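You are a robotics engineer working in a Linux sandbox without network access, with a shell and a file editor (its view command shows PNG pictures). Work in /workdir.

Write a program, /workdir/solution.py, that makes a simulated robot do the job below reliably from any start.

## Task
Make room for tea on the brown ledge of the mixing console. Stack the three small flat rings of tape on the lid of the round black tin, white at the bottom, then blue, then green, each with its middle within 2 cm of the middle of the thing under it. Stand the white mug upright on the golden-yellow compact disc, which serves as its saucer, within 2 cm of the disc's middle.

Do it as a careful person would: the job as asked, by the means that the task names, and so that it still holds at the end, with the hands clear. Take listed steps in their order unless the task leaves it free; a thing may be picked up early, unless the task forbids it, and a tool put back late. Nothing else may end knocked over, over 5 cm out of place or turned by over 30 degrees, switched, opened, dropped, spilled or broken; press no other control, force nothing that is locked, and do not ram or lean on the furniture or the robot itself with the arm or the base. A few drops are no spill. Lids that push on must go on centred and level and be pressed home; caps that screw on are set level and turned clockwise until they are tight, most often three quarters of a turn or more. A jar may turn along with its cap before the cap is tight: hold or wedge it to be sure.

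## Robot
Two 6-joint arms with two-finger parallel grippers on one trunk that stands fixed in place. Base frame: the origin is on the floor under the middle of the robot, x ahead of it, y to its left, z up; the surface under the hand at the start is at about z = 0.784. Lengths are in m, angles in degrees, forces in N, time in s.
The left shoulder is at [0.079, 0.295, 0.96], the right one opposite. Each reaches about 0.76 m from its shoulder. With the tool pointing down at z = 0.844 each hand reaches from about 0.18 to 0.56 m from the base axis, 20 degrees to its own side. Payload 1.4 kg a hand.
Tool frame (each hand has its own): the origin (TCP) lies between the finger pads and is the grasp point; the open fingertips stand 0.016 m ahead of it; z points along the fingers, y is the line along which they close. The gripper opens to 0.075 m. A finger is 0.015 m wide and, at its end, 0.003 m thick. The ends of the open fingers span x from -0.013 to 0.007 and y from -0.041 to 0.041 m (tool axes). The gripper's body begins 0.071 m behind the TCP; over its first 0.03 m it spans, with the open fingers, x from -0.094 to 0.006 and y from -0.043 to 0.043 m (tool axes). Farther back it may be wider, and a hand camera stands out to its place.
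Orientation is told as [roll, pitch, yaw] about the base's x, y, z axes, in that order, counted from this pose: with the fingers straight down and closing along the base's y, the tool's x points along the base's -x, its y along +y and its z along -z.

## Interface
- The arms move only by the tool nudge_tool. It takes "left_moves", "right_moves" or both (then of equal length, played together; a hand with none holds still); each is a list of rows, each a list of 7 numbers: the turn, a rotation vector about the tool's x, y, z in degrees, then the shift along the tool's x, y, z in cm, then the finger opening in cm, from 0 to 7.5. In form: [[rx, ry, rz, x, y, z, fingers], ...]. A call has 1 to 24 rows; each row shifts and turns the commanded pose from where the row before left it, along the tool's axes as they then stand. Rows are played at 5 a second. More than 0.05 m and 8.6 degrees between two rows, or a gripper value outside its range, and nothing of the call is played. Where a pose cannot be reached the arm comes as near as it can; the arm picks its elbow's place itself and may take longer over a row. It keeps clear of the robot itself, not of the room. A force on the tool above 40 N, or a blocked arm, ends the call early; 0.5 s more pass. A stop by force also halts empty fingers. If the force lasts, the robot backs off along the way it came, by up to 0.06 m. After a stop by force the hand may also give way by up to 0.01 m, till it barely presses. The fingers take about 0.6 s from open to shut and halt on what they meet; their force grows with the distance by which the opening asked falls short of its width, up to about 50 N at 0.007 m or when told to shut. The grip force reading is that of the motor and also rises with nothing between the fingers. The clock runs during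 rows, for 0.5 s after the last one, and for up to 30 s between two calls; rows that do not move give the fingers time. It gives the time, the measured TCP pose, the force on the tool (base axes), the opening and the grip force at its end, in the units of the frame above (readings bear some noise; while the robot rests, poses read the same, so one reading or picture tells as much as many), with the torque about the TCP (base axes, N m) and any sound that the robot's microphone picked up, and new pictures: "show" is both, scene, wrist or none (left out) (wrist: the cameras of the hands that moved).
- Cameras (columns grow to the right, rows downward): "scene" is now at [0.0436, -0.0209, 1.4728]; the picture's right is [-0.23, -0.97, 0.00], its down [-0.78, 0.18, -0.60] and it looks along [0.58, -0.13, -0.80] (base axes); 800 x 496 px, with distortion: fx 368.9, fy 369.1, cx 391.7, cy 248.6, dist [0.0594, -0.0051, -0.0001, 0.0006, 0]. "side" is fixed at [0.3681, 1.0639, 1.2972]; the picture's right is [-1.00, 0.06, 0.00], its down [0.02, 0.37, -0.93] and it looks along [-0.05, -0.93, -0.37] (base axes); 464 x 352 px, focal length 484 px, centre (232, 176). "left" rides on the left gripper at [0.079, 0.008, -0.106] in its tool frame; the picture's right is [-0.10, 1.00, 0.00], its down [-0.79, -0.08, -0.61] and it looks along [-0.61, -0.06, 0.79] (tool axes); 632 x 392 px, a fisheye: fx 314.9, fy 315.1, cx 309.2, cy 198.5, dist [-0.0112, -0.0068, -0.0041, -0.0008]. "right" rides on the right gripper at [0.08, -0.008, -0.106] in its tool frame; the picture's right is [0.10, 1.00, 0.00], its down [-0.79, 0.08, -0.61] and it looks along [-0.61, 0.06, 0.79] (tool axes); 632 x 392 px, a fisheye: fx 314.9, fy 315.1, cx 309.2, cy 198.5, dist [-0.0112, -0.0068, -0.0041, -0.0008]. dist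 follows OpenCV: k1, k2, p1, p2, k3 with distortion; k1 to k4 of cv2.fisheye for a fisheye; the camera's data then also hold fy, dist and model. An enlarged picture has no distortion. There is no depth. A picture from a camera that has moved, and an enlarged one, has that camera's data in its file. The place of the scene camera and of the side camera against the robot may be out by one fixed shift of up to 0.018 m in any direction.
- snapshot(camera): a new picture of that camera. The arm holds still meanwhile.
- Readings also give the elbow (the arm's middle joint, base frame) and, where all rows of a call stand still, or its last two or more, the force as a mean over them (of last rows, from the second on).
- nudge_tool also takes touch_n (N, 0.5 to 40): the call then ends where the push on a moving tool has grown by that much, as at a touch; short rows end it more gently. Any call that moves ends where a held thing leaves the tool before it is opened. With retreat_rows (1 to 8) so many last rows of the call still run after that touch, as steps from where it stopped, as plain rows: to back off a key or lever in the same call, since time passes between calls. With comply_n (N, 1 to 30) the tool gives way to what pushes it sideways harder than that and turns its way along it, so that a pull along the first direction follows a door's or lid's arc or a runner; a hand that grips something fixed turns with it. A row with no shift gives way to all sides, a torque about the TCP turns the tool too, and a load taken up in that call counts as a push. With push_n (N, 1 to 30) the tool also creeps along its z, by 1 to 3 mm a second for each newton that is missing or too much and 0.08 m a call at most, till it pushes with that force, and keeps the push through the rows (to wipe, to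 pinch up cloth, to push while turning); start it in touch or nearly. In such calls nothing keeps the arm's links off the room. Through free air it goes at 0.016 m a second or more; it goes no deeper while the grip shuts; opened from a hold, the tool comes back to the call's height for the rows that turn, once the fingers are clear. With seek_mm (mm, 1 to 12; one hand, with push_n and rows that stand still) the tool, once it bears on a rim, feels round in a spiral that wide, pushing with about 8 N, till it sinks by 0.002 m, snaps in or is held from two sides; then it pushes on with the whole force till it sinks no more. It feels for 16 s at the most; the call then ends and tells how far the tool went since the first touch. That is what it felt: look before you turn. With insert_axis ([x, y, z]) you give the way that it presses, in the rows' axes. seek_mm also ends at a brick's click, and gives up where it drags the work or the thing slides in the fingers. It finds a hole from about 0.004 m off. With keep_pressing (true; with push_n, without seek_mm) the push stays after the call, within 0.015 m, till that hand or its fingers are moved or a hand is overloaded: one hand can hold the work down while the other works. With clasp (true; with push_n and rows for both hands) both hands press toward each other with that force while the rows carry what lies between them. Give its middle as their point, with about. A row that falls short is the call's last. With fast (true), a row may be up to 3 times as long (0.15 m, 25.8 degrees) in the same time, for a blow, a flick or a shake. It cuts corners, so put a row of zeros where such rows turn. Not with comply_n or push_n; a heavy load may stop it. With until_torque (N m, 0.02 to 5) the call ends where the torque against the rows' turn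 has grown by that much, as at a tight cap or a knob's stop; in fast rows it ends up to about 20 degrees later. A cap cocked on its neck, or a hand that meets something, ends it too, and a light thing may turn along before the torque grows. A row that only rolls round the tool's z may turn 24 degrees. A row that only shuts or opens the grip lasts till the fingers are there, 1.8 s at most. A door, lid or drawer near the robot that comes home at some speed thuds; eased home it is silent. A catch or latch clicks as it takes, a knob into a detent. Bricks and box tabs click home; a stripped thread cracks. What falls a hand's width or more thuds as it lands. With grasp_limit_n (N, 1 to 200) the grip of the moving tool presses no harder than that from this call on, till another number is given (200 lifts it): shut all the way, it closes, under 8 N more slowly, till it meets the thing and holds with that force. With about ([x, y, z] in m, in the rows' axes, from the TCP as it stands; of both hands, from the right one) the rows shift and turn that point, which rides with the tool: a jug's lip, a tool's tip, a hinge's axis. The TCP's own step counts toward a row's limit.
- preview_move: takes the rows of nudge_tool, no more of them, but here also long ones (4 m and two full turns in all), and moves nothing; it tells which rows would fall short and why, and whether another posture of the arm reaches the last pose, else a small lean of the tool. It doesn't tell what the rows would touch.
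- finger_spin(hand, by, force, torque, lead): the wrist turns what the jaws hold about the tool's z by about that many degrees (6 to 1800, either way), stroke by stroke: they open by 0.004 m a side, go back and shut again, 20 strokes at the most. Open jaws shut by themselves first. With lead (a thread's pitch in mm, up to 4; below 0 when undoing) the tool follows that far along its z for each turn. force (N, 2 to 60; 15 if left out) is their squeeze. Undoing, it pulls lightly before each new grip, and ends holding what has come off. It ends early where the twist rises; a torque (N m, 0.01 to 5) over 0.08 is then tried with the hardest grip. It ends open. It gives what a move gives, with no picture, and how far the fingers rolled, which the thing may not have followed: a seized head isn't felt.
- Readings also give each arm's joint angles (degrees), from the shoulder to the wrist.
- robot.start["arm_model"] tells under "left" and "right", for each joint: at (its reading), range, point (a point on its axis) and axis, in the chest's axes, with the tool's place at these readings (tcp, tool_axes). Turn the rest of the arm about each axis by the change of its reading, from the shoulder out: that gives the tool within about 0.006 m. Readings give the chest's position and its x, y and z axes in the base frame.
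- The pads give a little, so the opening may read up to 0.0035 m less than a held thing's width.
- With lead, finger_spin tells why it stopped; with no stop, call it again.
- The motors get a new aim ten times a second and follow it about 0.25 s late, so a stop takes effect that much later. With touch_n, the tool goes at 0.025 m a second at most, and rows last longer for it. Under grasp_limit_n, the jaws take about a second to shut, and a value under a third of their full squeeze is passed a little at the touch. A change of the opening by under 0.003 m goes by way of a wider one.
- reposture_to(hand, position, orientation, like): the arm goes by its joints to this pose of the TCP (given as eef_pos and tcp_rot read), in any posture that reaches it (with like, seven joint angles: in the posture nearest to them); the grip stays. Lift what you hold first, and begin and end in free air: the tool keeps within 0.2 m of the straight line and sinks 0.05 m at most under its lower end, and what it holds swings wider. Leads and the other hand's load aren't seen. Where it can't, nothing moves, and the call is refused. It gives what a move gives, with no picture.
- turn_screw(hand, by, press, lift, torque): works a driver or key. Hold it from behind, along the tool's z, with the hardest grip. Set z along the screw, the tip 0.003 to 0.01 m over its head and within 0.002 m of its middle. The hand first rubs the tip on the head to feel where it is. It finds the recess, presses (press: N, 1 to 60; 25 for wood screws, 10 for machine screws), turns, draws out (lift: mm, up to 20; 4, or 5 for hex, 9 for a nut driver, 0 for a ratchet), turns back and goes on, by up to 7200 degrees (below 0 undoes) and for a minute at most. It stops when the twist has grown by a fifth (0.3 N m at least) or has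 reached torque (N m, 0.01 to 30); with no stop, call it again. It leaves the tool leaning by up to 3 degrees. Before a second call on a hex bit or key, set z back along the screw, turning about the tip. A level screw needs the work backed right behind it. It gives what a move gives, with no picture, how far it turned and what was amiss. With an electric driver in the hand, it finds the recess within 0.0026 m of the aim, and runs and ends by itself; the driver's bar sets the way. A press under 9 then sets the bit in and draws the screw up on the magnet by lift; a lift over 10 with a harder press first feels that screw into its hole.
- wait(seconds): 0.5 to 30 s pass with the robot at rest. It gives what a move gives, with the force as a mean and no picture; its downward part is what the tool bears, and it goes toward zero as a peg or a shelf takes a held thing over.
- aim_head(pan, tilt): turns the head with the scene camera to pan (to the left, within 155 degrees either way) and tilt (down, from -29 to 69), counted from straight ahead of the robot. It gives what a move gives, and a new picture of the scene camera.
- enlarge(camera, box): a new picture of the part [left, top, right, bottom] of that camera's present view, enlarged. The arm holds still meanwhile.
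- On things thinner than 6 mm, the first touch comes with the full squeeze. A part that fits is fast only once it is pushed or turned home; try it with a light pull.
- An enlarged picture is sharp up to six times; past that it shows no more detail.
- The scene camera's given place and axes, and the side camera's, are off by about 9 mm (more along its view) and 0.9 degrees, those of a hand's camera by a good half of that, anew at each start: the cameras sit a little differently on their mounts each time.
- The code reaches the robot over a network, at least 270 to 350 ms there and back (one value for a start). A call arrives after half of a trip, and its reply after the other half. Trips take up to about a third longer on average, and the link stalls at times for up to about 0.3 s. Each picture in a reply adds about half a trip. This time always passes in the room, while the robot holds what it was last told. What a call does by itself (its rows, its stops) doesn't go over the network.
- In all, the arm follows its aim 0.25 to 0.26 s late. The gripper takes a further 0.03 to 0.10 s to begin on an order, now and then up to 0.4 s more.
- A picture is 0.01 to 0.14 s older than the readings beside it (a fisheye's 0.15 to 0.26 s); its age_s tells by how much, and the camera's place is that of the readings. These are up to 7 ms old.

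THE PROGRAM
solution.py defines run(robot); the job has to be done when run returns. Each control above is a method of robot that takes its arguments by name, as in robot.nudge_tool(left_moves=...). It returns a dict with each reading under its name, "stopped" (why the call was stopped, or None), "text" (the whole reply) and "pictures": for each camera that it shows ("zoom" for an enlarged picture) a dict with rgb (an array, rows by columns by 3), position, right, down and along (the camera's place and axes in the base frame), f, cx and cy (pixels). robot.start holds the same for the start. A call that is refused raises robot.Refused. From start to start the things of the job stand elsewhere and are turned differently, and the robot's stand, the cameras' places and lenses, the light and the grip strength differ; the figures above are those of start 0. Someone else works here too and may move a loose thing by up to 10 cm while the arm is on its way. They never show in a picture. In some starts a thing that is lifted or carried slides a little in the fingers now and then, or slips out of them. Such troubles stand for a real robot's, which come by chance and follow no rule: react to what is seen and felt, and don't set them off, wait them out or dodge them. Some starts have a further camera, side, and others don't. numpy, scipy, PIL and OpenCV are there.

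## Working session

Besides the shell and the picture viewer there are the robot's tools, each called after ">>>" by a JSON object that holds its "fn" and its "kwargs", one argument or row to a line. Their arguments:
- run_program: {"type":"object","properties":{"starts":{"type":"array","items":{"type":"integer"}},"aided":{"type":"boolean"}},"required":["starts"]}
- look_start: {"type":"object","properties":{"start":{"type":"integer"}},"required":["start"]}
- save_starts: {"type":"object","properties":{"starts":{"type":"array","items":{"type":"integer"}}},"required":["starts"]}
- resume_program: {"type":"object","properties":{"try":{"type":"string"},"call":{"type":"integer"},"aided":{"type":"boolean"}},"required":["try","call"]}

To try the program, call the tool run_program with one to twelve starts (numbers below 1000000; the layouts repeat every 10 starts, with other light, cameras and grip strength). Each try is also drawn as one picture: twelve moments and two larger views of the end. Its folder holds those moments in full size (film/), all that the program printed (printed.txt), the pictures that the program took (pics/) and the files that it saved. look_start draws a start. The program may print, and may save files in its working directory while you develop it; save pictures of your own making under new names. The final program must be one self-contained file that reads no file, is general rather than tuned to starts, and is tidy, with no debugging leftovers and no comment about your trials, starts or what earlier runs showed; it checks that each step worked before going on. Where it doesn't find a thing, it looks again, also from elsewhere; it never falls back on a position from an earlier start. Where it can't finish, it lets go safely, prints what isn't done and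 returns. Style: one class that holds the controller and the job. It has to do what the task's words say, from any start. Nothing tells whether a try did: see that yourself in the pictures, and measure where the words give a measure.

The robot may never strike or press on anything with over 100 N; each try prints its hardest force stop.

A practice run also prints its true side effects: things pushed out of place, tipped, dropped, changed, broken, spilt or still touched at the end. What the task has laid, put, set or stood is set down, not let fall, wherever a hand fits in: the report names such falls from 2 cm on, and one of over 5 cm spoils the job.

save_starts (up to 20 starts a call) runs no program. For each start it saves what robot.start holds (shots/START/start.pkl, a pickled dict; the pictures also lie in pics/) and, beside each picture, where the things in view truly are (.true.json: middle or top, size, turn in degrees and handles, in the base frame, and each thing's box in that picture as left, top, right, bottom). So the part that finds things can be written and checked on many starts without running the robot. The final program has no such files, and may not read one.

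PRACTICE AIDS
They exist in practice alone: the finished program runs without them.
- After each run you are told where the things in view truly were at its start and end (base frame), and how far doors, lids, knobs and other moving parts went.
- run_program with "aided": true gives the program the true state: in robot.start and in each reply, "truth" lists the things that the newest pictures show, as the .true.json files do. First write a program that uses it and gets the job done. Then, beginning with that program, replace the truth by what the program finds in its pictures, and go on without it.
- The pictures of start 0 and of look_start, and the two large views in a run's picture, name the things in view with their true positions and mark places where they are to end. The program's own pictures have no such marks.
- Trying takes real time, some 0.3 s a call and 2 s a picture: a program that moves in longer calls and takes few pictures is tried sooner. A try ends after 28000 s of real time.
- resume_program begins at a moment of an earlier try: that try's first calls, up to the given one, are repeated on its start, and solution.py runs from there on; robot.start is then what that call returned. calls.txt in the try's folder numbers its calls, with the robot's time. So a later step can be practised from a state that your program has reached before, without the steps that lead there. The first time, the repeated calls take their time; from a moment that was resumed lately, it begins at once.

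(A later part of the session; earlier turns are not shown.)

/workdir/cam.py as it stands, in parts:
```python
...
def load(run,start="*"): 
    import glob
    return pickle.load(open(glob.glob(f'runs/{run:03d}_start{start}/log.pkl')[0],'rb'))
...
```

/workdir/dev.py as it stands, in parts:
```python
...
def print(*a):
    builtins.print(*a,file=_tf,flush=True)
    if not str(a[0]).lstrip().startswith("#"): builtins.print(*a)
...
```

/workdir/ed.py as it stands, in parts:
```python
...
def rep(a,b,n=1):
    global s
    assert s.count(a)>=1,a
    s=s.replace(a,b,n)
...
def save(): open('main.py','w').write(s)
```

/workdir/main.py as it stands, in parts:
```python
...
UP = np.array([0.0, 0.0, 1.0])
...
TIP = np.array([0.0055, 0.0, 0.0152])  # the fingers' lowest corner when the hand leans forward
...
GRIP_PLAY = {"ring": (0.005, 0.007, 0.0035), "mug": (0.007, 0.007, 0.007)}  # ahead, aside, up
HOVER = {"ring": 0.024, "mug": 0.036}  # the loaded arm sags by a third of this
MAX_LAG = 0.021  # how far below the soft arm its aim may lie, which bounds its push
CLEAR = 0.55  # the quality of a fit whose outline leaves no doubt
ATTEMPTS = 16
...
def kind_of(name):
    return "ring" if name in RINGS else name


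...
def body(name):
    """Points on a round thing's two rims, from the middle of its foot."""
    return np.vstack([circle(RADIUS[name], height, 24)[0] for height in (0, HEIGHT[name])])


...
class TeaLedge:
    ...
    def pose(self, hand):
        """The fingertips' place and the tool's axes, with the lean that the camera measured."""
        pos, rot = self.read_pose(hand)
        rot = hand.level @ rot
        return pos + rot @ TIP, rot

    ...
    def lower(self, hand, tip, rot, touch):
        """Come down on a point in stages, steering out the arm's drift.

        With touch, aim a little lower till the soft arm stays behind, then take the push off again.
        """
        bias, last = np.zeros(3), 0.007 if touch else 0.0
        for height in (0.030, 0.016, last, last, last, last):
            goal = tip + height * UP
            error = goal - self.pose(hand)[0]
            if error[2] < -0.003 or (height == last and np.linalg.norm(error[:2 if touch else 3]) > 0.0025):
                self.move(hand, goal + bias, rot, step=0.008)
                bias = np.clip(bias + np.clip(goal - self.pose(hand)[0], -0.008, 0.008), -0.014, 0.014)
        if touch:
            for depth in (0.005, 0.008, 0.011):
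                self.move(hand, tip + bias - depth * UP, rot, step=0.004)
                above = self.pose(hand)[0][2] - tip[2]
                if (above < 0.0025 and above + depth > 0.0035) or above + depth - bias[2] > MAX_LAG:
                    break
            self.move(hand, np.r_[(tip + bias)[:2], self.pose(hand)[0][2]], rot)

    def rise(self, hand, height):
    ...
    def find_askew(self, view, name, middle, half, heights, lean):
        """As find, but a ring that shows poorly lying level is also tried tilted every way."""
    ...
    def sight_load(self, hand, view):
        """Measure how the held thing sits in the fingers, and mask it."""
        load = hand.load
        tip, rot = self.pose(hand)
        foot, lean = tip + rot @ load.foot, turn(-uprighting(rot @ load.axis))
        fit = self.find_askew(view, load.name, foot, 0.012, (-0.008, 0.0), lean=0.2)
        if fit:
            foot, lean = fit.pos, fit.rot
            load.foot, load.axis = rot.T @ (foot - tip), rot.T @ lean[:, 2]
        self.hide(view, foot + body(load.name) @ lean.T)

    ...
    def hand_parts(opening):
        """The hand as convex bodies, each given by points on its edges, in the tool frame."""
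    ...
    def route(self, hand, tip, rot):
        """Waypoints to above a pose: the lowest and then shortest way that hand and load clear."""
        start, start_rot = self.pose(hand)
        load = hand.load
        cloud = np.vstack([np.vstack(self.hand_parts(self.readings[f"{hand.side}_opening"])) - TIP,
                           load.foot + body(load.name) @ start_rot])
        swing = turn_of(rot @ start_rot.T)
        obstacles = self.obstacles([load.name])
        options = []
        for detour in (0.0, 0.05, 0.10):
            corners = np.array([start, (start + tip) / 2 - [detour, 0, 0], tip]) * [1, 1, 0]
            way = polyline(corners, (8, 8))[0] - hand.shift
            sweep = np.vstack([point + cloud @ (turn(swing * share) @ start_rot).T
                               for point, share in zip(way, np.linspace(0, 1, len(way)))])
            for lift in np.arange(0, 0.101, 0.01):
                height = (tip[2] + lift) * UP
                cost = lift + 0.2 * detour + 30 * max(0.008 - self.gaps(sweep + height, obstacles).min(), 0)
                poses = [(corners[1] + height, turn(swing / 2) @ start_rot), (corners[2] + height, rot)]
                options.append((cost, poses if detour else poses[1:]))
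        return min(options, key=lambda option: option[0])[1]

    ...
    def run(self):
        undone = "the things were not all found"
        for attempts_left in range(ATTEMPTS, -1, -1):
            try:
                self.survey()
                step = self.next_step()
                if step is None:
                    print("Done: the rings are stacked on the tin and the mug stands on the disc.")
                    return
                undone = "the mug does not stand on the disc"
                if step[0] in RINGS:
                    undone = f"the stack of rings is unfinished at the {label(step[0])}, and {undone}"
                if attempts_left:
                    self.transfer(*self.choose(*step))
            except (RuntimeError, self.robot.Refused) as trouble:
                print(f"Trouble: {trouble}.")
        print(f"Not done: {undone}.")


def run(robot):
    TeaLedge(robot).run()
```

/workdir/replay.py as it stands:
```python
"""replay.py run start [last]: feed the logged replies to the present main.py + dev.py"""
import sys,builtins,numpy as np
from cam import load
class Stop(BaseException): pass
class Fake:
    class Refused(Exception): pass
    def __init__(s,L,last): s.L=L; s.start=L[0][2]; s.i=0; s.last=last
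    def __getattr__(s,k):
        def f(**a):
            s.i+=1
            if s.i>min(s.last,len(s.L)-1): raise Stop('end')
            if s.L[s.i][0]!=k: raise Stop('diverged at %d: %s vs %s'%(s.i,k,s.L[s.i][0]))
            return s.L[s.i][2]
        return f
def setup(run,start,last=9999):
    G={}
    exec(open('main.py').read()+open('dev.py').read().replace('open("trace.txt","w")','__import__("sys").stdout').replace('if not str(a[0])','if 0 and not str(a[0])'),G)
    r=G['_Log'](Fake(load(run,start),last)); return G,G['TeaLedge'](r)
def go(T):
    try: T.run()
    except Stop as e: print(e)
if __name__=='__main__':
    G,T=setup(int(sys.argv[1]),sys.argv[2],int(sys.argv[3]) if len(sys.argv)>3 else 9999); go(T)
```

View /workdir/pics/m.png

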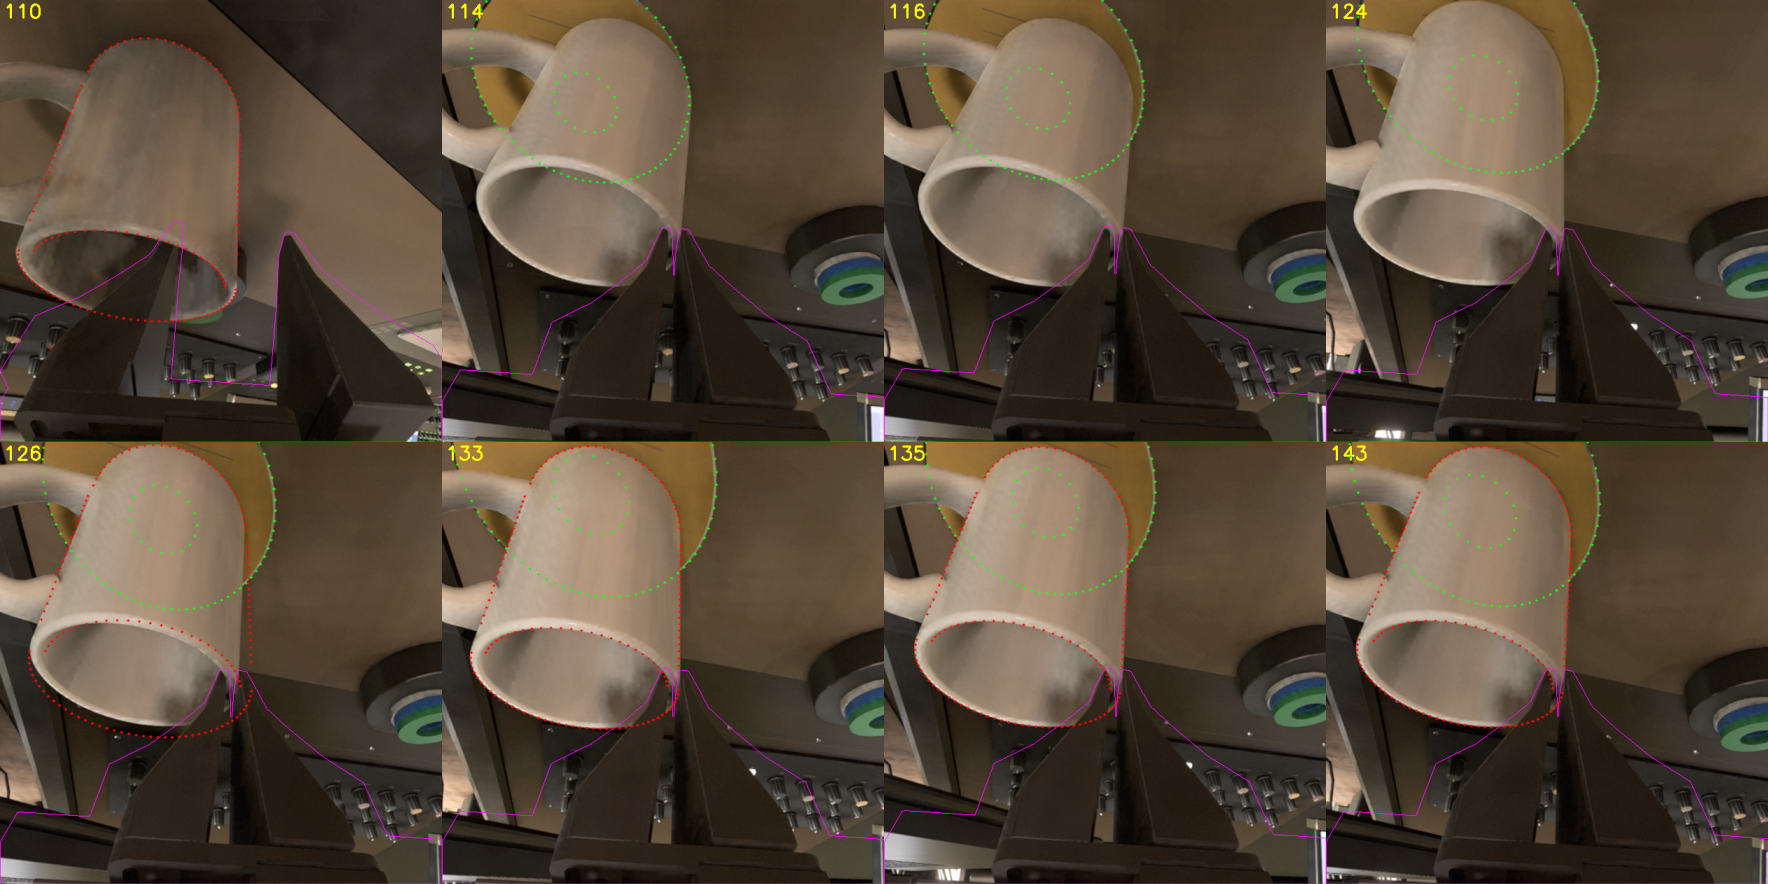

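```bash
cd /workdir && for d in runs/0{06,07,08,09,14}_*; do echo -n "$d: "; grep -E "set_fingers|sight_load|rise" $d/trace.txt | awk '/set_fingers/{ if ($0 ~ / (4|5|6)[0-9]N/) {m=1; match($0,/op [0-9.]+/); printf "%s ", substr($0,RSTART,RLENGTH)} else m=0} /rise/{if(m){match($0,/op [0-9.]+/); printf "-> %s ", substr($0,RSTART,RLENGTH)}} /sight_load/{ if(m){ match($0,/\[[^]]*\]/); printf "%s%s ", substr($0,RSTART,RLENGTH), ($0~/None/)?"N":"" } }'; echo; done | cut -c1-230
```

```text
runs/006_start1: op 0.0059 -> op 0.0059 [ -1.2 -37.3 -68.3] [ -0.3 -36.6 -68.5] [  0.8 -36.8 -67.9] 
runs/006_start2: 
runs/006_start3: 
runs/006_start4: op 0.0060 -> op 0.0060 [  2.6 -37.5 -66.3] [  0.3 -36.5 -67.2] [  1.8 -37.1 -66.7] 
runs/006_start5: op 0.0059 -> op 0.0059 [  2.1 -39.  -67.1] [  1.4 -36.4 -68.1] [  2.7 -36.4 -67.9] 
runs/006_start6: op 0.0059 -> op 0.0059 [  2.2 -37.2 -67.6] [  3.1 -36.3 -68. ] [  2.1 -36.8 -67.3] 
runs/006_start7: op 0.0062 -> op 0.0062 [  3.2 -38.6 -67. ] [  1.5 -36.3 -68.5] [  2.9 -37.2 -68.1] 
runs/006_start8: op 0.0061 -> op 0.0061 [ -1.2 -36.  -68.6] [ -0.7 -35.2 -69. ] [  1.8 -36.  -68.7] 
runs/006_start9: op 0.0064 -> op 0.0064 [  0.9 -39.1 -66.2] [ -1.8 -37.7 -66.8] [  1.9 -38.  -66.5] 
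runs/007_start10: op 0.0061 -> op 0.0061 [ -3.7 -35.3 -70.9] [ -3.1 -35.3 -70.8] [ -1.4 -35.9 -70.4] [ -1.6 -36.1 -70.4] -> op 0.0061 [ -4.  -36.  -70.6] [ -2.6 -35.5 -70.8] [ -0.6 -35.5 -70.9] [ -0.8 -35.5 -70.8] -> op 0.0061 [ -
runs/007_start11: op 0.0057 -> op 0.0057 [ -0.2 -37.9 -68.3] [ -0.7 -35.7 -69.1] [  1.2 -36.3 -68. ] 
runs/007_start14: op 0.0061 -> op 0.0061 [  0.3 -39.  -66.4] [ -0.8 -37.2 -68. ] [ -0.1 -36.5 -68. ] 
runs/007_start15: op 0.0060 -> op 0.0060 [ -2.1 -37.9 -75.7] [ -1.1 -37.  -75.6] [  0.7 -37.7 -75.5] 
runs/007_start16: op 0.0059 -> op 0.0059 [ -0.2 -38.4 -68.5] [  0.4 -36.3 -69.5] [  1.5 -37.1 -69.1] 
runs/007_start17: op 0.0062 -> op 0.0062 [ -1.8 -37.7 -68.6] [ -1.2 -36.5 -69.3] [  1.7 -36.3 -69.5] [ -1.3 -37.1 -69.2] [  0.6 -36.8 -69.2] 
runs/007_start18: op 0.0062 -> op 0.0059 [ -0.3 -37.2 -67.7] [ -0.7 -37.2 -67.9] [  2.8 -35.7 -68.2] 
runs/007_start19: op 0.0062 -> op 0.0062 [  0.4 -37.9 -66.7] [  0.2 -36.3 -67.7] [  2.2 -36.2 -67.8] 
runs/007_start2: op 0.0059 -> op 0.0059 [  1.  -37.6 -66.8] [  0.7 -37.  -66.8] [  2.1 -37.1 -66.9] 
runs/007_start3: op 0.0065 -> op 0.0065 [ -3.5 -36.7 -70. ] [ -3.  -36.  -69.6] [ -1.9 -35.9 -69.6] 
runs/008_start0: 
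runs/008_start1: op 0.0057 -> op 0.0057 [ -1.5 -38.2 -68.7] [ -2.  -38.3 -68.4] -> op 0.0057 [  0.1 -36.3 -69.5] [ -0.2 -36.  -69.7] [  1.9 -36.7 -69. ] 
runs/008_start12: op 0.0060 -> op 0.0048 -> op 0.0048 [  1.8 -37.5 -82.4] [  0.6 -35.9 -82.6] [  0.3 -36.  -82.7] 
runs/008_start4: op 0.0060 -> op 0.0060 [  3.3 -39.2 -66.7] [  1.6 -36.7 -68. ] [  2.9 -36.1 -68.3] op 0.0066 -> op 0.0066 [  2.9 -40.3 -63.8] [  0.3 -36.7 -62.7] [  1.6 -36.7 -62.9] 
runs/008_start5: 
runs/008_start6: op 0.0061 -> op 0.0061 -> op 0.0051 [ -4.7 -34.9 -81.3] [  4.6 -35.9 -85.9] [  1.3 -36.3 -85.9] 
runs/009_start0: op 0.0057 -> op 0.0057 -> op 0.0300 op 0.0063 -> op 0.0063 [ -1.8 -37.2 -65.6] [ -1.2 -36.4 -66. ] [ -0.5 -36.4 -66. ] [ -2.4 -35.9 -65.9] [  0.1 -36.4 -66.3] 
runs/009_start3: op 0.0061 -> op 0.0061 [ -4.3 -36.2 -70.4] [ -4.  -35.9 -71.2] [ -2.1 -35.8 -70. ] 
runs/009_start5: 
runs/009_start7: op 0.0000 -> op 0.0000 -> op 0.0678 -> op 0.0680 -> op 0.0678 -> op 0.0678 -> op 0.0678 -> op 0.0680 -> op 0.0678 -> op 0.0678 
runs/009_start8: 
runs/009_start9: 
runs/014_start100: op 0.0059 -> op 0.0059 [ -5.  -36.4 -67.9] [ -4.  -36.  -68.3] [ -2.1 -35.6 -68.8] 
runs/014_start101: op 0.0059 -> op 0.0059 [ -0.8 -34.7 -79.2] [ -2.  -35.5 -78.6] [ -0.2 -35.6 -78.2] 
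runs/014_start102: op 0.0056 -> op 0.0045 [ -3.6 -36.9 -77.5] [ -3.  -36.5 -79.5] [ -0.6 -35.8 -79.9] 
runs/014_start103: op 0.0062 -> op 0.0062 [ -3.3 -36.5 -68.4] [ -3.  -35.7 -68.5] [ -2.4 -35.8 -68.2] 
runs/014_start104: op 0.0065 -> op 0.0065 [ -0.1 -37.7 -69.3] [ -0.5 -35.9 -69.6] [  2.1 -36.5 -69.5] [ -0.9 -36.3 -69.8] [  1.5 -35.9 -70.1] 
runs/014_start105: op 0.0059 -> op 0.0059 [ -4.2 -37.  -71.4] [ -2.6 -36.7 -70.5] [ -1.7 -36.5 -70.8] 
runs/014_start106: op 0.0060 -> op 0.0060 [  0.2 -37.9 -67.3] [  0.1 -37.1 -67.7] [  0.6 -36.9 -67.5] 
runs/014_start107: op 0.0063 -> op 0.0051 [  2.7 -37.2 -68.8]N [  2.9 -37.3 -68.8]N [  7.9 -37.1 -68.5]N [ -5.1 -34.6 -79.7] [  0.2 -36.9 -86. ] [ -0.  -33.6 -87.2] [  0.1 -36.6 -85.9] 
runs/014_start108: op 0.0059 -> op 0.0059 [ -2.4 -37.1 -69.6] [ -1.7 -36.4 -69.6] [ -0.4 -36.4 -70. ] 
runs/014_start109: op 0.0054 -> op 0.0054 [  1.  -39.9 -71. ] [  0.2 -36.5 -72.7] [  0.8 -36.9 -72.4] [ -1.  -36.6 -71.8] [  1.  -36.5 -72.7] 
```

```bash
cd /workdir && for d in runs/0{07,08,09,14}_*; do echo -n "$d: "; grep -E "set_fingers|sight_load" $d/trace.txt | awk '/set_fingers/{ if ($0 ~ / (1[5-9]|2[0-9]|3[0-9])N/) {m=1; printf "| "} else m=0} /sight_load/{ if(m==1){ match($0,/\[[^]]*\]/); s=substr($0,RSTART,RLENGTH); match($0,/lean\(f,l\) [-0-9.]+ [-0-9.]+/); printf "%s %s%s ", s, substr($0,RSTART+10,RLENGTH-10), ($0~/None/)?"N":""; m=2 } }'; echo; done | cut -c1-230
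```

```text
runs/007_start10: | [ 2.3  0.  -0.1] -0.4 -0.0 | [ 2.8 -0.3 -0.4] -0.1 -0.3 | [ 5.2  0.3 -0.6] -0.6 -0.4 
runs/007_start11: | [ 2.9 -0.4 -0.2] -0.2 -0.2 | [ 4.4 -0.4 -0.4] -0.3 -0.0 | [ 5.2 -0.2 -0.8] -0.9 -0.6 
runs/007_start14: | [ 2.5 -0.6  0.4] -0.3 -0.1 | [ 4.2 -0.1 -0.3] -0.6 0.2 | [ 3.2 -0.2 -0.7] -0.6 -0.1 
runs/007_start15: | [ 1.4  0.3 -0.1] -0.5 0.1 | [ 3.3  0.4 -0.8] -0.5 -0.2 | [ 3.3  0.4 -3.2] 0.9 -0.2 
runs/007_start16: | [ 2.8  0.7 -0.3] -0.3 0.2 | [4.7 0.1 0.3] -0.1 -0.0 | [ 3.   1.1 -0.3] -0.1 -0.0 
runs/007_start17: | [ 3.8 -0.2  0.9] 0.0 -0.2 | [ 4.4 -0.2  0. ] -0.4 0.1 | [ 2.3 -0.5 -0.3] -0.2 -0.1 
runs/007_start18: | [ 1.8  0.2 -1.1] -0.1 -0.0 | [ 3.1 -1.1 -1.5] -0.7 0.2 | [ 2.5  0.3 -1.3] -0.5 -0.0 
runs/007_start19: | [ 3.1  0.5 -0.4] -0.5 0.1 | [3.  0.4 0.2] -0.5 -0.1 | [ 3.4  0.4 -0.7] -0.5 -0.1 
runs/007_start2: | [1.3 0.2 0.5] 0.9 -0.4 | [ 2.7  0.1 -0.6] -0.6 0.0 | [ 3.  -0.1 -0.6] 0.7 -0.3 
runs/007_start3: | [2.4 0.  0.3] -0.3 0.4 | [ 1.5  0.1 -0.5] -0.5 0.0 | [ 4.2  0.1 -0.1] -0.4 0.1 
runs/008_start0: | | [ 4.7  0.4 -0.1] 0.0 0.1 | 
runs/008_start1: | [4.5 0.7 0.5] -0.6 0.1 | [ 3.3  0.7 -0.8] -0.2 -0.2 | | [ 4.1  0.5 -0.5] -0.8 -0.3 
runs/008_start12: | [ 2.7 -0.6 -0.5] -0.3 -0.1 | [ 5.2 -0.1 -2.3] 1.5 -0.6 | | [ 4.  -0.  -0.7] -0.0 -0.4 | [ 1.5 -0.5 -0.5] 0.9 -0.3 
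runs/008_start4: | [ 2.5 -0.  -0.9] -0.3 0.2 | | [ 3.3  1.  -0.5] -0.4 -0.5 | [ 4.6  0.7 -0.6] -0.7 -0.1 | [ 3.2  0.7 -0.9] 0.7 -0.1 | [ 2.8  1.  -0.8] -0.4 -0.0 
runs/008_start5: | [ 3.  -0.4 -0.6] -0.4 0.2 | | [ 4.9 -0.  -1.6] -0.2 -0.3 | [ 3.4  0.  -1.3] 0.9 -0.2 
runs/008_start6: | | [3.6 0.2 0.1] -0.5 0.9 | [ 3.3  0.1 -0.2] -0.6 0.2 | | [ 0.7 -0.2 -0.1] -0.4 0.1 
runs/009_start0: | [ 2.7  0.5 -0.3] -0.1 0.0 | | | [ 2.3  0.2 -0.4] -0.3 0.3 | | | | [ 3.1 -0.1 -0.7] -0.4 0.2 | | [ 3.6 -1.  -1.6] -11.0 2.4N | [ 6.8 -0.1 -0.1] -0.7 -0.0 | 
runs/009_start3: | | | [ 1.3 -0.3 -0.1] -0.2 0.3 | | | [ 2.9 -0.6 -1.9] -0.0 -0.1 | | | [ 3.6 -0.3 -5.6] 1.4 -0.1 
runs/009_start5: | [ 2.7  0.6 -0.4] -0.5 0.1 | | | [1.  0.7 0.3] -0.1 0.7 
runs/009_start7: | | [ 2.  -0.1  0.6] -0.2 0.4 | | 
runs/009_start8: | | 
runs/009_start9: | | [ 2.8 -0.1 -1. ] 7.8 3.7 | 
runs/014_start100: | [ 3.6 -0.4 -0. ] 0.9 -0.5 | [ 3.2  0.  -0.3] -0.2 0.0 | [ 0.5 -0.3 -0.7] -0.4 -0.2 
runs/014_start101: | [ 4.   0.2 -0.1] -0.2 -0.5 | [ 1.9  0.  -0. ] -0.5 -0.1 | [ 1.8 -0.7 -1.1] 0.0 0.4 
runs/014_start102: | [ 2.7 -0.1 -0.5] 0.7 0.2 | [ 3.1 -0.2 -0.8] -0.5 -0.2 | [ 3.  -0.1 -1.1] 0.8 -0.0 
runs/014_start103: | [ 5.   0.4 -1.3] -0.4 -0.1 | [ 4.2  0.4 -0.7] -0.3 0.1 | [ 0.3  0.3 -0.9] -0.6 -0.1 
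runs/014_start104: | [2.4 0.4 0.4] -0.3 0.0 | [ 3.4  0.5 -0.1] -0.2 0.2 | [ 2.4 -0.8 -0.1] -0.2 0.2 
runs/014_start105: | [ 2.6 -0.1  0.1] -0.2 0.0 | [ 3.   0.2 -0.1] -0.7 -0.0 | [ 3.4 -0.3 -0.5] 0.9 -0.5 
runs/014_start106: | [ 1.8  0.9 -0.3] -0.2 0.0 | [3.8 0.6 0. ] -0.3 -0.0 | [ 3.2  0.4 -0.3] -0.5 0.2 
runs/014_start107: | [2.2 0.5 0.4] -0.4 -0.0 | [ 3.4  0.3 -0.1] -0.1 0.0 | [ 2.9 -0.9 -0.9] -0.7 0.0 
runs/014_start108: | [ 3.7 -0.2 -0.2] -0.2 -0.1 | [ 2.1 -0.4 -0. ] -0.7 0.1 | [ 3.4  0.2 -0.9] -0.8 -0.2 
runs/014_start109: | [ 3.8 -0.1 -0.3] -0.4 -0.2 | [ 1.9 -0.   1. ] -0.2 -0.9 | [4.5 0.7 0.3] -0.4 0.1 
```

```bash
cd /workdir && nproc && cat > /tmp/lag.py <<'E'
import sys,numpy as np
from replay import *
G,T=setup(14,sys.argv[1]); C=G['TeaLedge']; G['print']=lambda *a:None
ol=C.lower; om=C.move
def lower(s,h,tip,rot,touch):
    s._t=tip; s._r=[]
    try: ol(s,h,tip,rot,touch)
    finally:
        print(sys.argv[1],h.load.name if h.load else '-',touch,' '.join(s._r)); s._t=None
def move(s,h,tip,rot,**k):
    om(s,h,tip,rot,**k)
    if getattr(s,'_t',None) is not None:
        p=s.pose(h)[0]; s._r.append('(%.0f>%.1f|%.1f)'%((tip-s._t)[2]*1e3,(p-s._t)[2]*1e3,np.hypot(*(p-s._t)[:2])*1e3))
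C.lower=lower;C.move=move
go(T)
E
for s in 100 101 102 103 104 105 106 107 108 109; do echo $s; done | OMP_NUM_THREADS=1 PYTHONPATH=. xargs -P 4 -I{} sh -c 'python /tmp/lag.py {} > /tmp/lag_{}.txt 2>&1'; cat /tmp/lag_10?.txt | grep -v " - " | sort -k2,2 -s | cut -c1-200
```

```text
2
  File "/tmp/lag.py", line 2, in <module>
  File "/tmp/lag.py", line 2, in <module>
  File "/tmp/lag.py", line 2, in <module>
  File "/tmp/lag.py", line 2, in <module>
  File "/tmp/lag.py", line 2, in <module>
  File "/tmp/lag.py", line 2, in <module>
  File "/tmp/lag.py", line 2, in <module>
  File "/tmp/lag.py", line 2, in <module>
  File "/tmp/lag.py", line 2, in <module>
  File "/tmp/lag.py", line 2, in <module>
  File "/workdir/cam.py", line 1, in <module>
  File "/workdir/cam.py", line 1, in <module>
  File "/workdir/cam.py", line 1, in <module>
  File "/workdir/cam.py", line 1, in <module>
  File "/workdir/cam.py", line 1, in <module>
  File "/workdir/cam.py", line 1, in <module>
  File "/workdir/cam.py", line 1, in <module>
  File "/workdir/cam.py", line 1, in <module>
  File "/workdir/cam.py", line 1, in <module>
  File "/workdir/cam.py", line 1, in <module>
  File "/workdir/replay.py", line 3, in <module>
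  File "/workdir/replay.py", line 3, in <module>
  File "/workdir/replay.py", line 3, in <module>
  File "/workdir/replay.py", line 3, in <module>
  File "/workdir/replay.py", line 3, in <module>
  File "/workdir/replay.py", line 3, in <module>
  File "/workdir/replay.py", line 3, in <module>
  File "/workdir/replay.py", line 3, in <module>
  File "/workdir/replay.py", line 3, in <module>
  File "/workdir/replay.py", line 3, in <module>
Traceback (most recent call last):
Traceback (most recent call last):
Traceback (most recent call last):
Traceback (most recent call last):
Traceback (most recent call last):
Traceback (most recent call last):
Traceback (most recent call last):
Traceback (most recent call last):
Traceback (most recent call last):
Traceback (most recent call last):
ModuleNotFoundError: No module named 'cv2'
ModuleNotFoundError: No module named 'cv2'
ModuleNotFoundError: No module named 'cv2'
ModuleNotFoundError: No module named 'cv2'
ModuleNotFoundError: No module named 'cv2'
ModuleNotFoundError: No module named 'cv2'
ModuleNotFoundError: No module named 'cv2'
ModuleNotFoundError: No module named 'cv2'
ModuleNotFoundError: No module named 'cv2'
ModuleNotFoundError: No module named 'cv2'
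    from cam import load
    from cam import load
    from cam import load
    from cam import load
    from cam import load
    from cam import load
    from cam import load
    from cam import load
    from cam import load
    from cam import load
    import numpy as np, pickle, cv2
    import numpy as np, pickle, cv2
    import numpy as np, pickle, cv2
    import numpy as np, pickle, cv2
    import numpy as np, pickle, cv2
    import numpy as np, pickle, cv2
    import numpy as np, pickle, cv2
    import numpy as np, pickle, cv2
    import numpy as np, pickle, cv2
    import numpy as np, pickle, cv2
    from replay import *
    from replay import *
    from replay import *
    from replay import *
    from replay import *
    from replay import *
    from replay import *
    from replay import *
    from replay import *
    from replay import *
```

```bash
cd /workdir && echo "PP=$PYTHONPATH"; cp /tmp/lag.py t_lag.py; for s in 100 101 102 103 104 105 106 107 108 109; do echo $s; done | OMP_NUM_THREADS=1 xargs -P 2 -I{} sh -c 'python t_lag.py {} > /tmp/lag_{}.txt 2>&1'; cat /tmp/lag_10?.txt | grep -v " - " | sort -k2,2 -s | cut -c1-200
```

```text
100 blue True (16>20.0|0.7) (3>8.6|0.5) (-11>2.0|3.3) (2>2.6|2.5)
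101 blue True (16>16.1|2.1) (7>14.5|2.6) (-1>5.9|0.6) (-11>0.7|1.6) (1>1.6|1.1)
102 blue True (16>23.1|3.8) (-0>6.7|0.6) (-12>0.6|2.9) (1>1.4|1.7)
103 blue True (7>4.8|0.8) (-3>1.4|1.4) (1>1.5|1.9)
104 blue True (16>19.4|1.9) (4>9.4|0.8) (-11>0.4|2.2) (0>1.2|2.4)
105 blue True (16>18.9|1.9) (4>9.3|1.5) (-10>0.9|3.3) (1>1.4|3.1)
106 blue True (7>11.6|1.1) (2>6.4|0.3) (-9>1.1|1.3) (1>1.8|1.3)
107 blue True (7>9.4|2.6) (5>6.8|1.3) (-7>1.8|2.5) (2>1.0|2.3)
108 blue True (7>6.0|1.5) (-4>2.9|1.7) (-7>0.5|2.3) (1>1.0|2.2)
109 blue True (16>10.2|3.0) (13>9.4|1.7) (-2>7.2|5.0) (-5>4.2|4.8) (-8>1.5|5.7) (1>1.7|5.6)
100 green True (16>20.5|1.1) (2>9.0|1.1) (-12>0.9|3.0) (1>1.9|2.5)
101 green True (16>19.4|1.2) (4>7.7|0.4) (-9>1.2|2.3) (1>1.5|1.9)
102 green True (16>16.4|3.0) (7>9.2|0.6) (-8>0.6|1.9) (1>1.2|1.9)
103 green True (16>20.8|0.3) (2>9.1|0.2) (-12>1.7|3.6) (2>2.2|3.4)
104 green True (16>21.4|1.2) (2>8.7|0.8) (-12>-0.3|1.8) (-0>0.8|1.8)
105 green True (7>11.9|1.8) (2>6.3|0.3) (-9>0.5|2.6) (0>1.1|1.7)
106 green True (16>17.4|1.9) (6>8.8|1.6) (-8>0.9|2.0) (1>1.4|1.9)
107 green True (16>7.8|3.8) (15>10.1|0.6) (12>10.1|0.9) (9>10.7|2.7) (5>3.0|0.8) (-3>1.2|1.1) (1>1.3|1.1)
108 green True (7>7.1|0.6) (-5>0.9|1.2) (1>1.3|1.1)
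109 green True (16>23.6|2.0) (-1>6.2|0.7) (-12>0.9|3.5) (1>1.2|2.3)
100 mug True (16>11.1|8.5) (12>1.6|7.3) (17>7.3|3.6) (17>7.6|3.6) (16>4.5|1.0) (7>0.2|0.5) (0>-0.2|2.5)
101 mug True (16>13.2|9.5) (10>3.6|4.8) (13>4.8|0.8) (3>1.7|4.3) (2>1.2|5.7)
102 mug True (16>8.1|8.4) (15>5.6|5.3) (16>7.2|2.2) (4>1.1|3.7) (1>0.9|4.0)
103 mug True (16>11.1|10.4) (12>1.7|7.5) (17>7.6|3.5) (17>6.5|1.9) (5>0.8|2.8) (1>0.2|4.5)
104 mug True (16>12.0|8.6) (11>3.6|5.8) (14>6.0|2.4) (3>3.1|5.8) (0>2.6|7.0) (-3>1.9|9.2) (2>2.4|9.3)
104 mug True (16>12.6|8.6) (10>3.0|5.8) (14>7.1|2.6) (14>7.3|2.5) (2>2.5|2.8) (2>2.5|2.8)
105 mug True (16>10.1|8.8) (13>2.0|6.2) (18>8.2|3.2) (17>8.4|3.3) (15>3.9|1.1) (6>1.0|0.3) (1>0.1|1.3)
106 mug True (16>11.1|10.2) (12>4.1|7.2) (15>7.6|3.7) (14>7.6|3.6) (14>2.9|1.8) (6>2.1|1.3) (2>1.5|3.2)
107 mug True (16>20.2|4.2) (3>16.2|5.4) (-5>15.8|5.4) (-7>15.5|5.4) (-7>15.6|5.2) (-19>14.6|5.3) (15>17.9|6.0)
107 mug True (7>10.2|3.8) (4>9.5|2.1) (-11>6.8|12.7) (-14>6.4|15.3) (-17>6.0|15.4) (6>8.2|9.2)
107 mug True (16>9.0|8.0) (14>4.9|5.3) (16>7.2|3.2) (16>7.4|3.0) (16>5.2|0.7) (5>2.5|3.4) (2>2.3|3.2)
108 mug True (16>12.5|6.7) (11>3.2|3.8) (14>6.1|0.3) (3>2.3|3.9) (2>2.1|4.5)
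109 mug True (16>13.6|6.5) (9>3.0|4.2) (13>5.3|1.8) (3>0.1|2.9) (0>-2.5|3.4)
109 mug True (16>11.1|5.9) (12>3.4|4.5) (15>8.4|3.0) (14>7.2|2.0) (2>0.1|1.6) (0>0.0|1.8)
100 white True (7>12.9|2.6) (1>6.6|0.9) (-10>0.9|2.2) (1>1.7|2.1)
101 white True (16>19.6|1.7) (3>10.5|0.8) (-0>6.2|0.5) (-11>1.8|0.9) (2>2.4|0.6)
102 white True (16>19.6|3.2) (3>8.9|1.4) (-10>1.1|2.4) (1>2.2|2.5)
103 white True (7>6.3|2.2) (-4>3.6|2.9) (-7>1.6|3.8) (2>2.0|3.6)
104 white True (7>9.8|1.1) (-8>1.0|2.0) (1>1.4|2.1)
105 white True (16>20.6|1.5) (2>8.9|0.6) (-12>1.3|2.2) (1>1.8|1.3)
106 white True (7>12.8|2.0) (1>6.6|0.2) (-10>0.9|0.1) (1>1.4|0.5)
107 white True (7>7.4|2.4) (-5>1.7|1.5) (2>1.9|0.2)
108 white True (7>9.5|2.0) (-7>1.4|1.2) (1>2.0|1.1)
109 white True (7>13.4|1.0) (1>9.6|1.1) (-14>-0.8|0.3) (-1>-0.2|1.0)
```

```bash
cd /workdir && cat /tmp/lag_10?.txt | grep " - " | sort -k3,3 -s | cut -c1-200
```

```text
100 - False (30>21.1|1.5) (24>18.8|0.5) (5>7.2|1.6) (-2>1.3|0.9)
101 - False (30>35.0|1.9) (11>16.7|0.2) (-6>-0.3|0.5)
102 - False (30>33.2|1.7) (13>19.2|0.8) (-6>2.4|1.5) (-9>-2.9|1.1) (-6>-3.6|1.8) (-2>1.4|0.7)
103 - False (30>36.9|2.5) (9>18.0|2.7) (-9>-1.1|1.0)
104 - False (30>35.9|1.4) (10>15.3|0.6) (-5>1.1|0.1)
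105 - False (30>36.1|1.6) (10>15.6|0.7) (-6>1.7|1.5)
106 - False (30>34.9|0.6) (11>16.2|0.3) (-5>-1.2|0.9)
107 - False (30>34.8|1.9) (11>15.4|0.9) (-4>-0.7|1.2)
108 - False (30>32.2|2.5) (14>19.6|3.1) (-6>1.1|1.8)
109 - False (30>25.7|0.7) (20>18.6|1.1) (2>8.3|1.3) (-6>0.3|0.9)
100 - True (16>22.7|3.5) (0>7.0|0.3) (-12>0.1|0.7) (0>0.6|0.8)
100 - True (16>19.0|2.1) (4>6.9|0.5) (-8>-0.4|0.6) (-0>0.3|0.4)
100 - True (16>21.0|0.9) (2>8.6|2.2) (-12>0.3|2.0) (0>1.1|2.0)
101 - True (16>22.6|2.4) (0>6.4|1.1) (-11>-0.6|0.6) (-1>0.4|0.4)
101 - True (16>19.2|1.9) (4>9.1|0.4) (-10>-0.1|1.8) (-0>1.0|1.8)
101 - True (16>18.2|1.3) (5>9.0|1.1) (-9>0.5|1.1) (1>0.8|1.2)
102 - True (16>21.6|3.2) (1>7.6|1.8) (-11>-0.2|0.6) (-0>0.9|0.5)
102 - True (16>21.4|4.4) (2>5.8|0.9) (-9>0.1|0.4) (0>0.8|0.7)
102 - True (16>22.0|5.8) (1>7.7|0.9) (-12>0.8|0.9) (1>1.5|0.9)
103 - True (16>23.7|3.2) (-1>4.5|1.9) (-10>-0.2|2.3) (-0>0.7|1.8)
103 - True (16>21.4|1.9) (2>6.4|1.1) (-10>0.5|1.0) (0>1.0|1.1)
103 - True (30>33.9|1.9) (12>19.1|2.2) (-0>9.3|2.7) (-2>2.3|2.6) (2>2.8|2.8) (7>8.9|1.2) (-7>1.0|2.4) (1>1.8|2.4)
104 - True (16>20.6|2.0) (2>6.4|0.6) (-9>-0.5|0.8) (-1>-0.0|0.8)
104 - True (16>20.9|2.1) (2>7.1|0.5) (-10>-0.0|0.4) (-0>0.5|0.4)
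104 - True (16>21.2|1.1) (2>6.9|1.3) (-10>0.1|0.8) (0>0.9|0.6)
105 - True (16>22.5|2.5) (1>6.0|1.4) (-10>-0.4|0.2) (-0>0.3|0.4)
105 - True (16>20.0|2.2) (3>7.2|0.2) (-9>-0.1|0.5) (-0>0.3|0.5)
105 - True (16>23.9|1.1) (-1>6.3|1.3) (-12>0.2|1.0) (0>1.1|1.0)
106 - True (16>21.6|2.3) (1>7.1|1.4) (-11>-0.4|0.7) (-0>0.3|0.2)
106 - True (16>19.7|1.6) (3>5.8|0.2) (-7>-0.5|0.3) (-1>-0.0|0.4)
106 - True (16>19.9|2.0) (3>6.6|0.7) (-9>0.0|0.5) (0>0.8|0.4)
107 - True (16>22.4|3.7) (1>7.8|0.3) (-12>-0.6|0.6) (-1>0.4|0.8)
107 - True (16>21.1|2.9) (2>7.6|1.1) (-11>-0.5|0.6) (-0>0.7|0.5)
107 - True (16>21.6|1.8) (1>7.6|0.9) (-11>0.7|0.7) (1>1.7|0.6)
108 - True (16>21.9|3.0) (1>7.0|0.6) (-11>-0.4|0.9) (-0>0.3|0.8)
108 - True (16>19.3|2.9) (4>7.9|0.6) (-9>-0.2|0.8) (-0>0.6|0.9)
108 - True (16>21.7|2.2) (1>6.6|0.8) (-10>-0.2|0.8) (-0>0.8|0.6)
109 - True (16>23.5|2.6) (-1>7.4|1.5) (-13>-0.1|0.2) (-0>0.6|0.3)
109 - True (30>32.6|3.4) (13>18.9|4.4) (1>7.6|2.0) (-11>-1.2|0.5) (-1>-0.8|0.1)
109 - True (16>22.4|3.5) (1>8.0|0.8) (-12>0.2|0.2) (0>1.0|0.3)
```

```bash
cd /workdir && cp main.py main_v4.py && grep -l "not in the fingers" runs/*/printed.txt; cat ed.py; cat > e1.py <<'E'
from ed import *
rep('''        With touch, aim a little lower till the soft arm stays behind, then take the push off again.
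        """
        bias, last = np.zeros(3), 0.007 if touch else 0.0
        for height in (0.030, 0.016, last, last, last, last):
            goal = tip + height * UP
            error = goal - self.pose(hand)[0]
            if error[2] < -0.003 or (height == last and np.linalg.norm(error[:2 if touch else 3]) > 0.0025):
                self.move(hand, goal + bias, rot, step=0.008)
                bias = np.clip(bias + np.clip(goal - self.pose(hand)[0], -0.008, 0.008), -0.014, 0.014)
        if touch:
            for depth in (0.005, 0.008, 0.011):
                self.move(hand, tip + bias - depth * UP, rot, step=0.004)
                above = self.pose(hand)[0][2] - tip[2]
                if (above < 0.0025 and above + depth > 0.0035) or above + depth - bias[2] > MAX_LAG:
                    break
            self.move(hand, np.r_[(tip + bias)[:2], self.pose(hand)[0][2]], rot)
''','''        With touch, aim a little lower till the soft arm stays behind. After a touch, meant or
        early, take the push off again.
        """
        bias, last, early = np.zeros(3), 0.007 if touch else 0.0, False
        for height in (0.030, 0.016, last, last, last, last):
            goal = tip + height * UP
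            error = goal - self.pose(hand)[0]
            astray = height == last and np.linalg.norm(error[:2] if touch else error) > 0.0025
            if error[2] < -0.003 or astray:
                self.move(hand, goal + bias, rot, step=0.008)
                error = goal - self.pose(hand)[0]
                early = -(error + bias)[2] > FREE_LAG
                if early:
                    break
                bias = np.clip(bias + np.clip(error, -0.008, 0.008), -0.014, 0.014)
        for depth in (0.005, 0.008, 0.011) if touch and not early else ():
            self.move(hand, tip + bias - depth * UP, rot, step=0.004)
            above = self.pose(hand)[0][2] - tip[2]
            if (above < 0.0025 and above + depth > 0.0035) or above + depth - bias[2] > MAX_LAG:
                break
        if touch or early:
            self.move(hand, np.r_[(tip + bias)[:2], self.pose(hand)[0][2]], rot)
''')
rep('''HOVER = {"ring": 0.024, "mug": 0.036}  # the loaded arm sags by a third of this
MAX_LAG = 0.021  # how far below the soft arm its aim may lie, which bounds its push
''','''HOVER = {"ring": 0.024, "mug": 0.038}  # how high over its seat a load is brought
SINK = {"ring": 0.012, "mug": 0.026}   # how much lower it may hang as the arm sags or it slides
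FREE_LAG = 0.0125  # an arm that stays farther above its aim has met something
MAX_LAG = 0.021    # how far below the soft arm its aim may lie, which bounds its push
''')
rep('''        fit = self.find_askew(view, load.name, foot, 0.012, (-0.008, 0.0), lean=0.2)
''','''        slides = -np.arange(0, SINK[kind_of(load.name)], 0.006)
        fit = self.find_askew(view, load.name, foot, 0.012, slides, lean=0.2)
''')
rep('''        cloud = np.vstack([np.vstack(self.hand_parts(self.readings[f"{hand.side}_opening"])) - TIP,
                           load.foot + body(load.name) @ start_rot])
''','''        cloud = np.vstack([np.vstack(self.hand_parts(self.readings[f"{hand.side}_opening"])) - TIP,
                           load.foot + (body(load.name) - SINK[kind_of(load.name)] * UP) @ start_rot])
''')
rep('''        undone = "the things were not all found"
        for attempts_left in range(ATTEMPTS, -1, -1):
''','''        undone, vain_surveys = "the things were not all found", 0
        for attempts_left in range(ATTEMPTS, -1, -1):
''')
rep('''                print(f"Trouble: {trouble}.")
''','''                print(f"Trouble: {trouble}.")
            vain_surveys = 0 if self.places else vain_surveys + 1
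            if vain_surveys == 3:
                break
''')
save()
E
python e1.py && python replay.py 14 107 116 | tail -12 | cut -c1-200
```

```text
runs/004_start0/printed.txt
runs/008_start0/printed.txt
runs/008_start12/printed.txt
runs/008_start6/printed.txt
runs/009_start0/printed.txt
runs/009_start3/printed.txt
runs/009_start5/printed.txt
runs/009_start7/printed.txt
runs/009_start8/printed.txt
runs/009_start9/printed.txt
s=open('main.py').read()
def rep(a,b,n=1):
    global s
    assert s.count(a)>=1,a
    s=s.replace(a,b,n)
def between(a,b,new):
    global s
    i=s.index(a); j=s.index(b,i)
    s=s[:i]+new+s[j:]
def save(): open('main.py','w').write(s)
#104 t232 plan mug cost 0.1 right tilt 25 yaw 30 side 1 (0.8s)
#106 t237 sight mug moved [-1.   2.   1.6] rel(f,l,z) [   7.7  -32.6 -111.2] level [-3.9  0.5] q 0.71 seen 0.96 (0.2s)
#109 t243 lower err [-1.2 -0.  -0.7] tip [368.7 -72.4 858.3] F [-1.7, -0.5, 1.7] op 0.0438 0N (0.0s)
#110 t243 sight mug moved [ 1.3  0.9 -0.4] rel(f,l,z) [  4.7 -37.5 -68.7] level [-3.7  0.4] q 0.70 seen 0.86 (0.2s)
#111 t245 set_fingers tip [368.7 -72.5 858.2] F [-1.4, -2.2, -0.2] op 0.0063 52N (0.0s)
#111 t245 route [[427.0, -200.0, 897.0]] (0.3s)
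#112 t247 rise tip [358.7 -78.8 879.7] F [-1.5, -0.2, -5.2] op 0.0051 52N (0.0s)
#114 t251 sight_load      load (f,l,z) [  4.1 -31.1 -89. ] lean(f,l) -1.1 -4.1 q 0.72 seen 0.87 (0.4s)
#114 t251 sight disc moved [ 5.7 -5.4  0.1] rel(f,l,z) [ 14.1 -52.5 -97.3] level [-3.8  0.3] q 0.49 seen 0.23 (0.5s)
#116 t253 sight_load      load (f,l,z) [  4.1 -31.2 -88.4] lean(f,l) -1.2 -3.9 q 0.72 seen 0.86 (0.3s)
#116 t253 sight disc moved [ 0.3  1.7 -0.8] rel(f,l,z) [ 11.4 -44.7 -97.9] level [-3.2  0.6] q 0.59 seen 0.32 (0.4s)
end
```

```bash
cd /workdir && for s in 100 101 102 103 104 105 106 107 108 109; do echo $s; done | OMP_NUM_THREADS=1 xargs -P 2 -I{} sh -c 'python replay.py 14 {} > /tmp/rp_{}.txt 2>&1'; for s in 100 101 102 103 104 105 106 107 108 109; do echo "== $s $(tail -1 /tmp/rp_$s.txt | cut -c1-100)"; paste <(grep route runs/014_start$s/trace.txt | sed 's/.*route//; s/(.*//') <(grep route /tmp/rp_$s.txt | sed 's/.*route//; s/(.*//'); done
```

```text
== 100 Done: the rings are stacked on the tin and the mug stands on the disc.
 [[472.0, 133.0, 843.0]] 	 [[472.0, 133.0, 843.0]] 
 [[470.0, 124.0, 849.0]] 	 [[470.0, 124.0, 849.0]] 
 [[476.0, 123.0, 858.0]] 	 [[476.0, 123.0, 858.0]] 
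 [[385.0, -134.0, 902.0]] 	 [[385.0, -134.0, 904.0]] 
== 101 Done: the rings are stacked on the tin and the mug stands on the disc.
 [[420.0, -88.0, 851.0]] 	 [[420.0, -88.0, 851.0]] 
 [[417.0, -95.0, 860.0]] 	 [[417.0, -95.0, 860.0]] 
 [[427.0, -89.0, 852.0]] 	 [[427.0, -89.0, 852.0]] 
 [[374.0, -267.0, 887.0]] 	 [[374.0, -267.0, 889.0]] 
== 102 Done: the rings are stacked on the tin and the mug stands on the disc.
 [[474.0, 97.0, 843.0]] 	 [[474.0, 97.0, 843.0]] 
 [[472.0, 97.0, 850.0]] 	 [[472.0, 97.0, 850.0]] 
 [[469.0, 88.0, 859.0]] 	 [[469.0, 88.0, 859.0]] 
 [[391.0, -156.0, 895.0]] 	 [[391.0, -156.0, 897.0]] 
== 103 Done: the rings are stacked on the tin and the mug stands on the disc.
 [[549.0, 46.0, 847.0]] 	 [[549.0, 46.0, 847.0]] 
 [[548.0, 43.0, 854.0]] 	 [[548.0, 43.0, 854.0]] 
 [[548.0, 43.0, 862.0]] 	 [[548.0, 43.0, 862.0]] 
 [[483.0, -149.0, 890.0]] 	 [[483.0, -149.0, 892.0]] 
== 104 Done: the rings are stacked on the tin and the mug stands on the disc.
 [[429.0, 33.0, 842.0]] 	 [[429.0, 33.0, 842.0]] 
 [[426.0, 29.0, 850.0]] 	 [[426.0, 29.0, 850.0]] 
 [[416.0, 49.0, 867.0]] 	 [[416.0, 49.0, 867.0]] 
 [[361.0, -203.0, 904.0]] 	 [[361.0, -203.0, 906.0]] 
== 105 Done: the rings are stacked on the tin and the mug stands on the disc.
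 [[429.0, -8.0, 842.0]] 	 [[429.0, -8.0, 842.0]] 
 [[427.0, -9.0, 849.0]] 	 [[427.0, -9.0, 849.0]] 
 [[429.0, -15.0, 859.0]] 	 [[429.0, -15.0, 859.0]] 
 [[431.0, -191.0, 902.0]] 	 [[431.0, -191.0, 904.0]] 
== 106 Done: the rings are stacked on the tin and the mug stands on the disc.
 [[457.0, 96.0, 844.0]] 	 [[457.0, 96.0, 844.0]] 
 [[455.0, 93.0, 851.0]] 	 [[455.0, 93.0, 851.0]] 
 [[454.0, 86.0, 859.0]] 	 [[454.0, 86.0, 859.0]] 
 [[408.0, -120.0, 887.0]] 	 [[408.0, -120.0, 889.0]] 
== 107 diverged at 121: enlarge vs nudge_tool
 [[501.0, -24.0, 850.0]] 	 [[501.0, -24.0, 850.0]] 
 [[501.0, -28.0, 857.0]] 	 [[501.0, -28.0, 857.0]] 
 [[505.0, -16.0, 859.0]] 	 [[505.0, -16.0, 859.0]] 
 [[427.0, -200.0, 895.0]] 	 [[427.0, -200.0, 897.0]] 
== 108 Done: the rings are stacked on the tin and the mug stands on the disc.
 [[501.0, 89.0, 848.0]] 	 [[501.0, 89.0, 848.0]] 
 [[506.0, 89.0, 856.0]] 	 [[506.0, 89.0, 856.0]] 
 [[506.0, 86.0, 865.0]] 	 [[506.0, 86.0, 865.0]] 
 [[398.0, -173.0, 891.0]] 	 [[398.0, -173.0, 893.0]] 
== 109 Done: the rings are stacked on the tin and the mug stands on the disc.
 [[528.0, 88.0, 840.0]] 	 [[528.0, 88.0, 840.0]] 
 [[534.0, 92.0, 848.0]] 	 [[534.0, 92.0, 848.0]] 
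 [[528.0, 88.0, 854.0]] 	 [[528.0, 88.0, 854.0]] 
 [[449.0, -129.0, 906.0]] 	 [[449.0, -129.0, 908.0]] 
```

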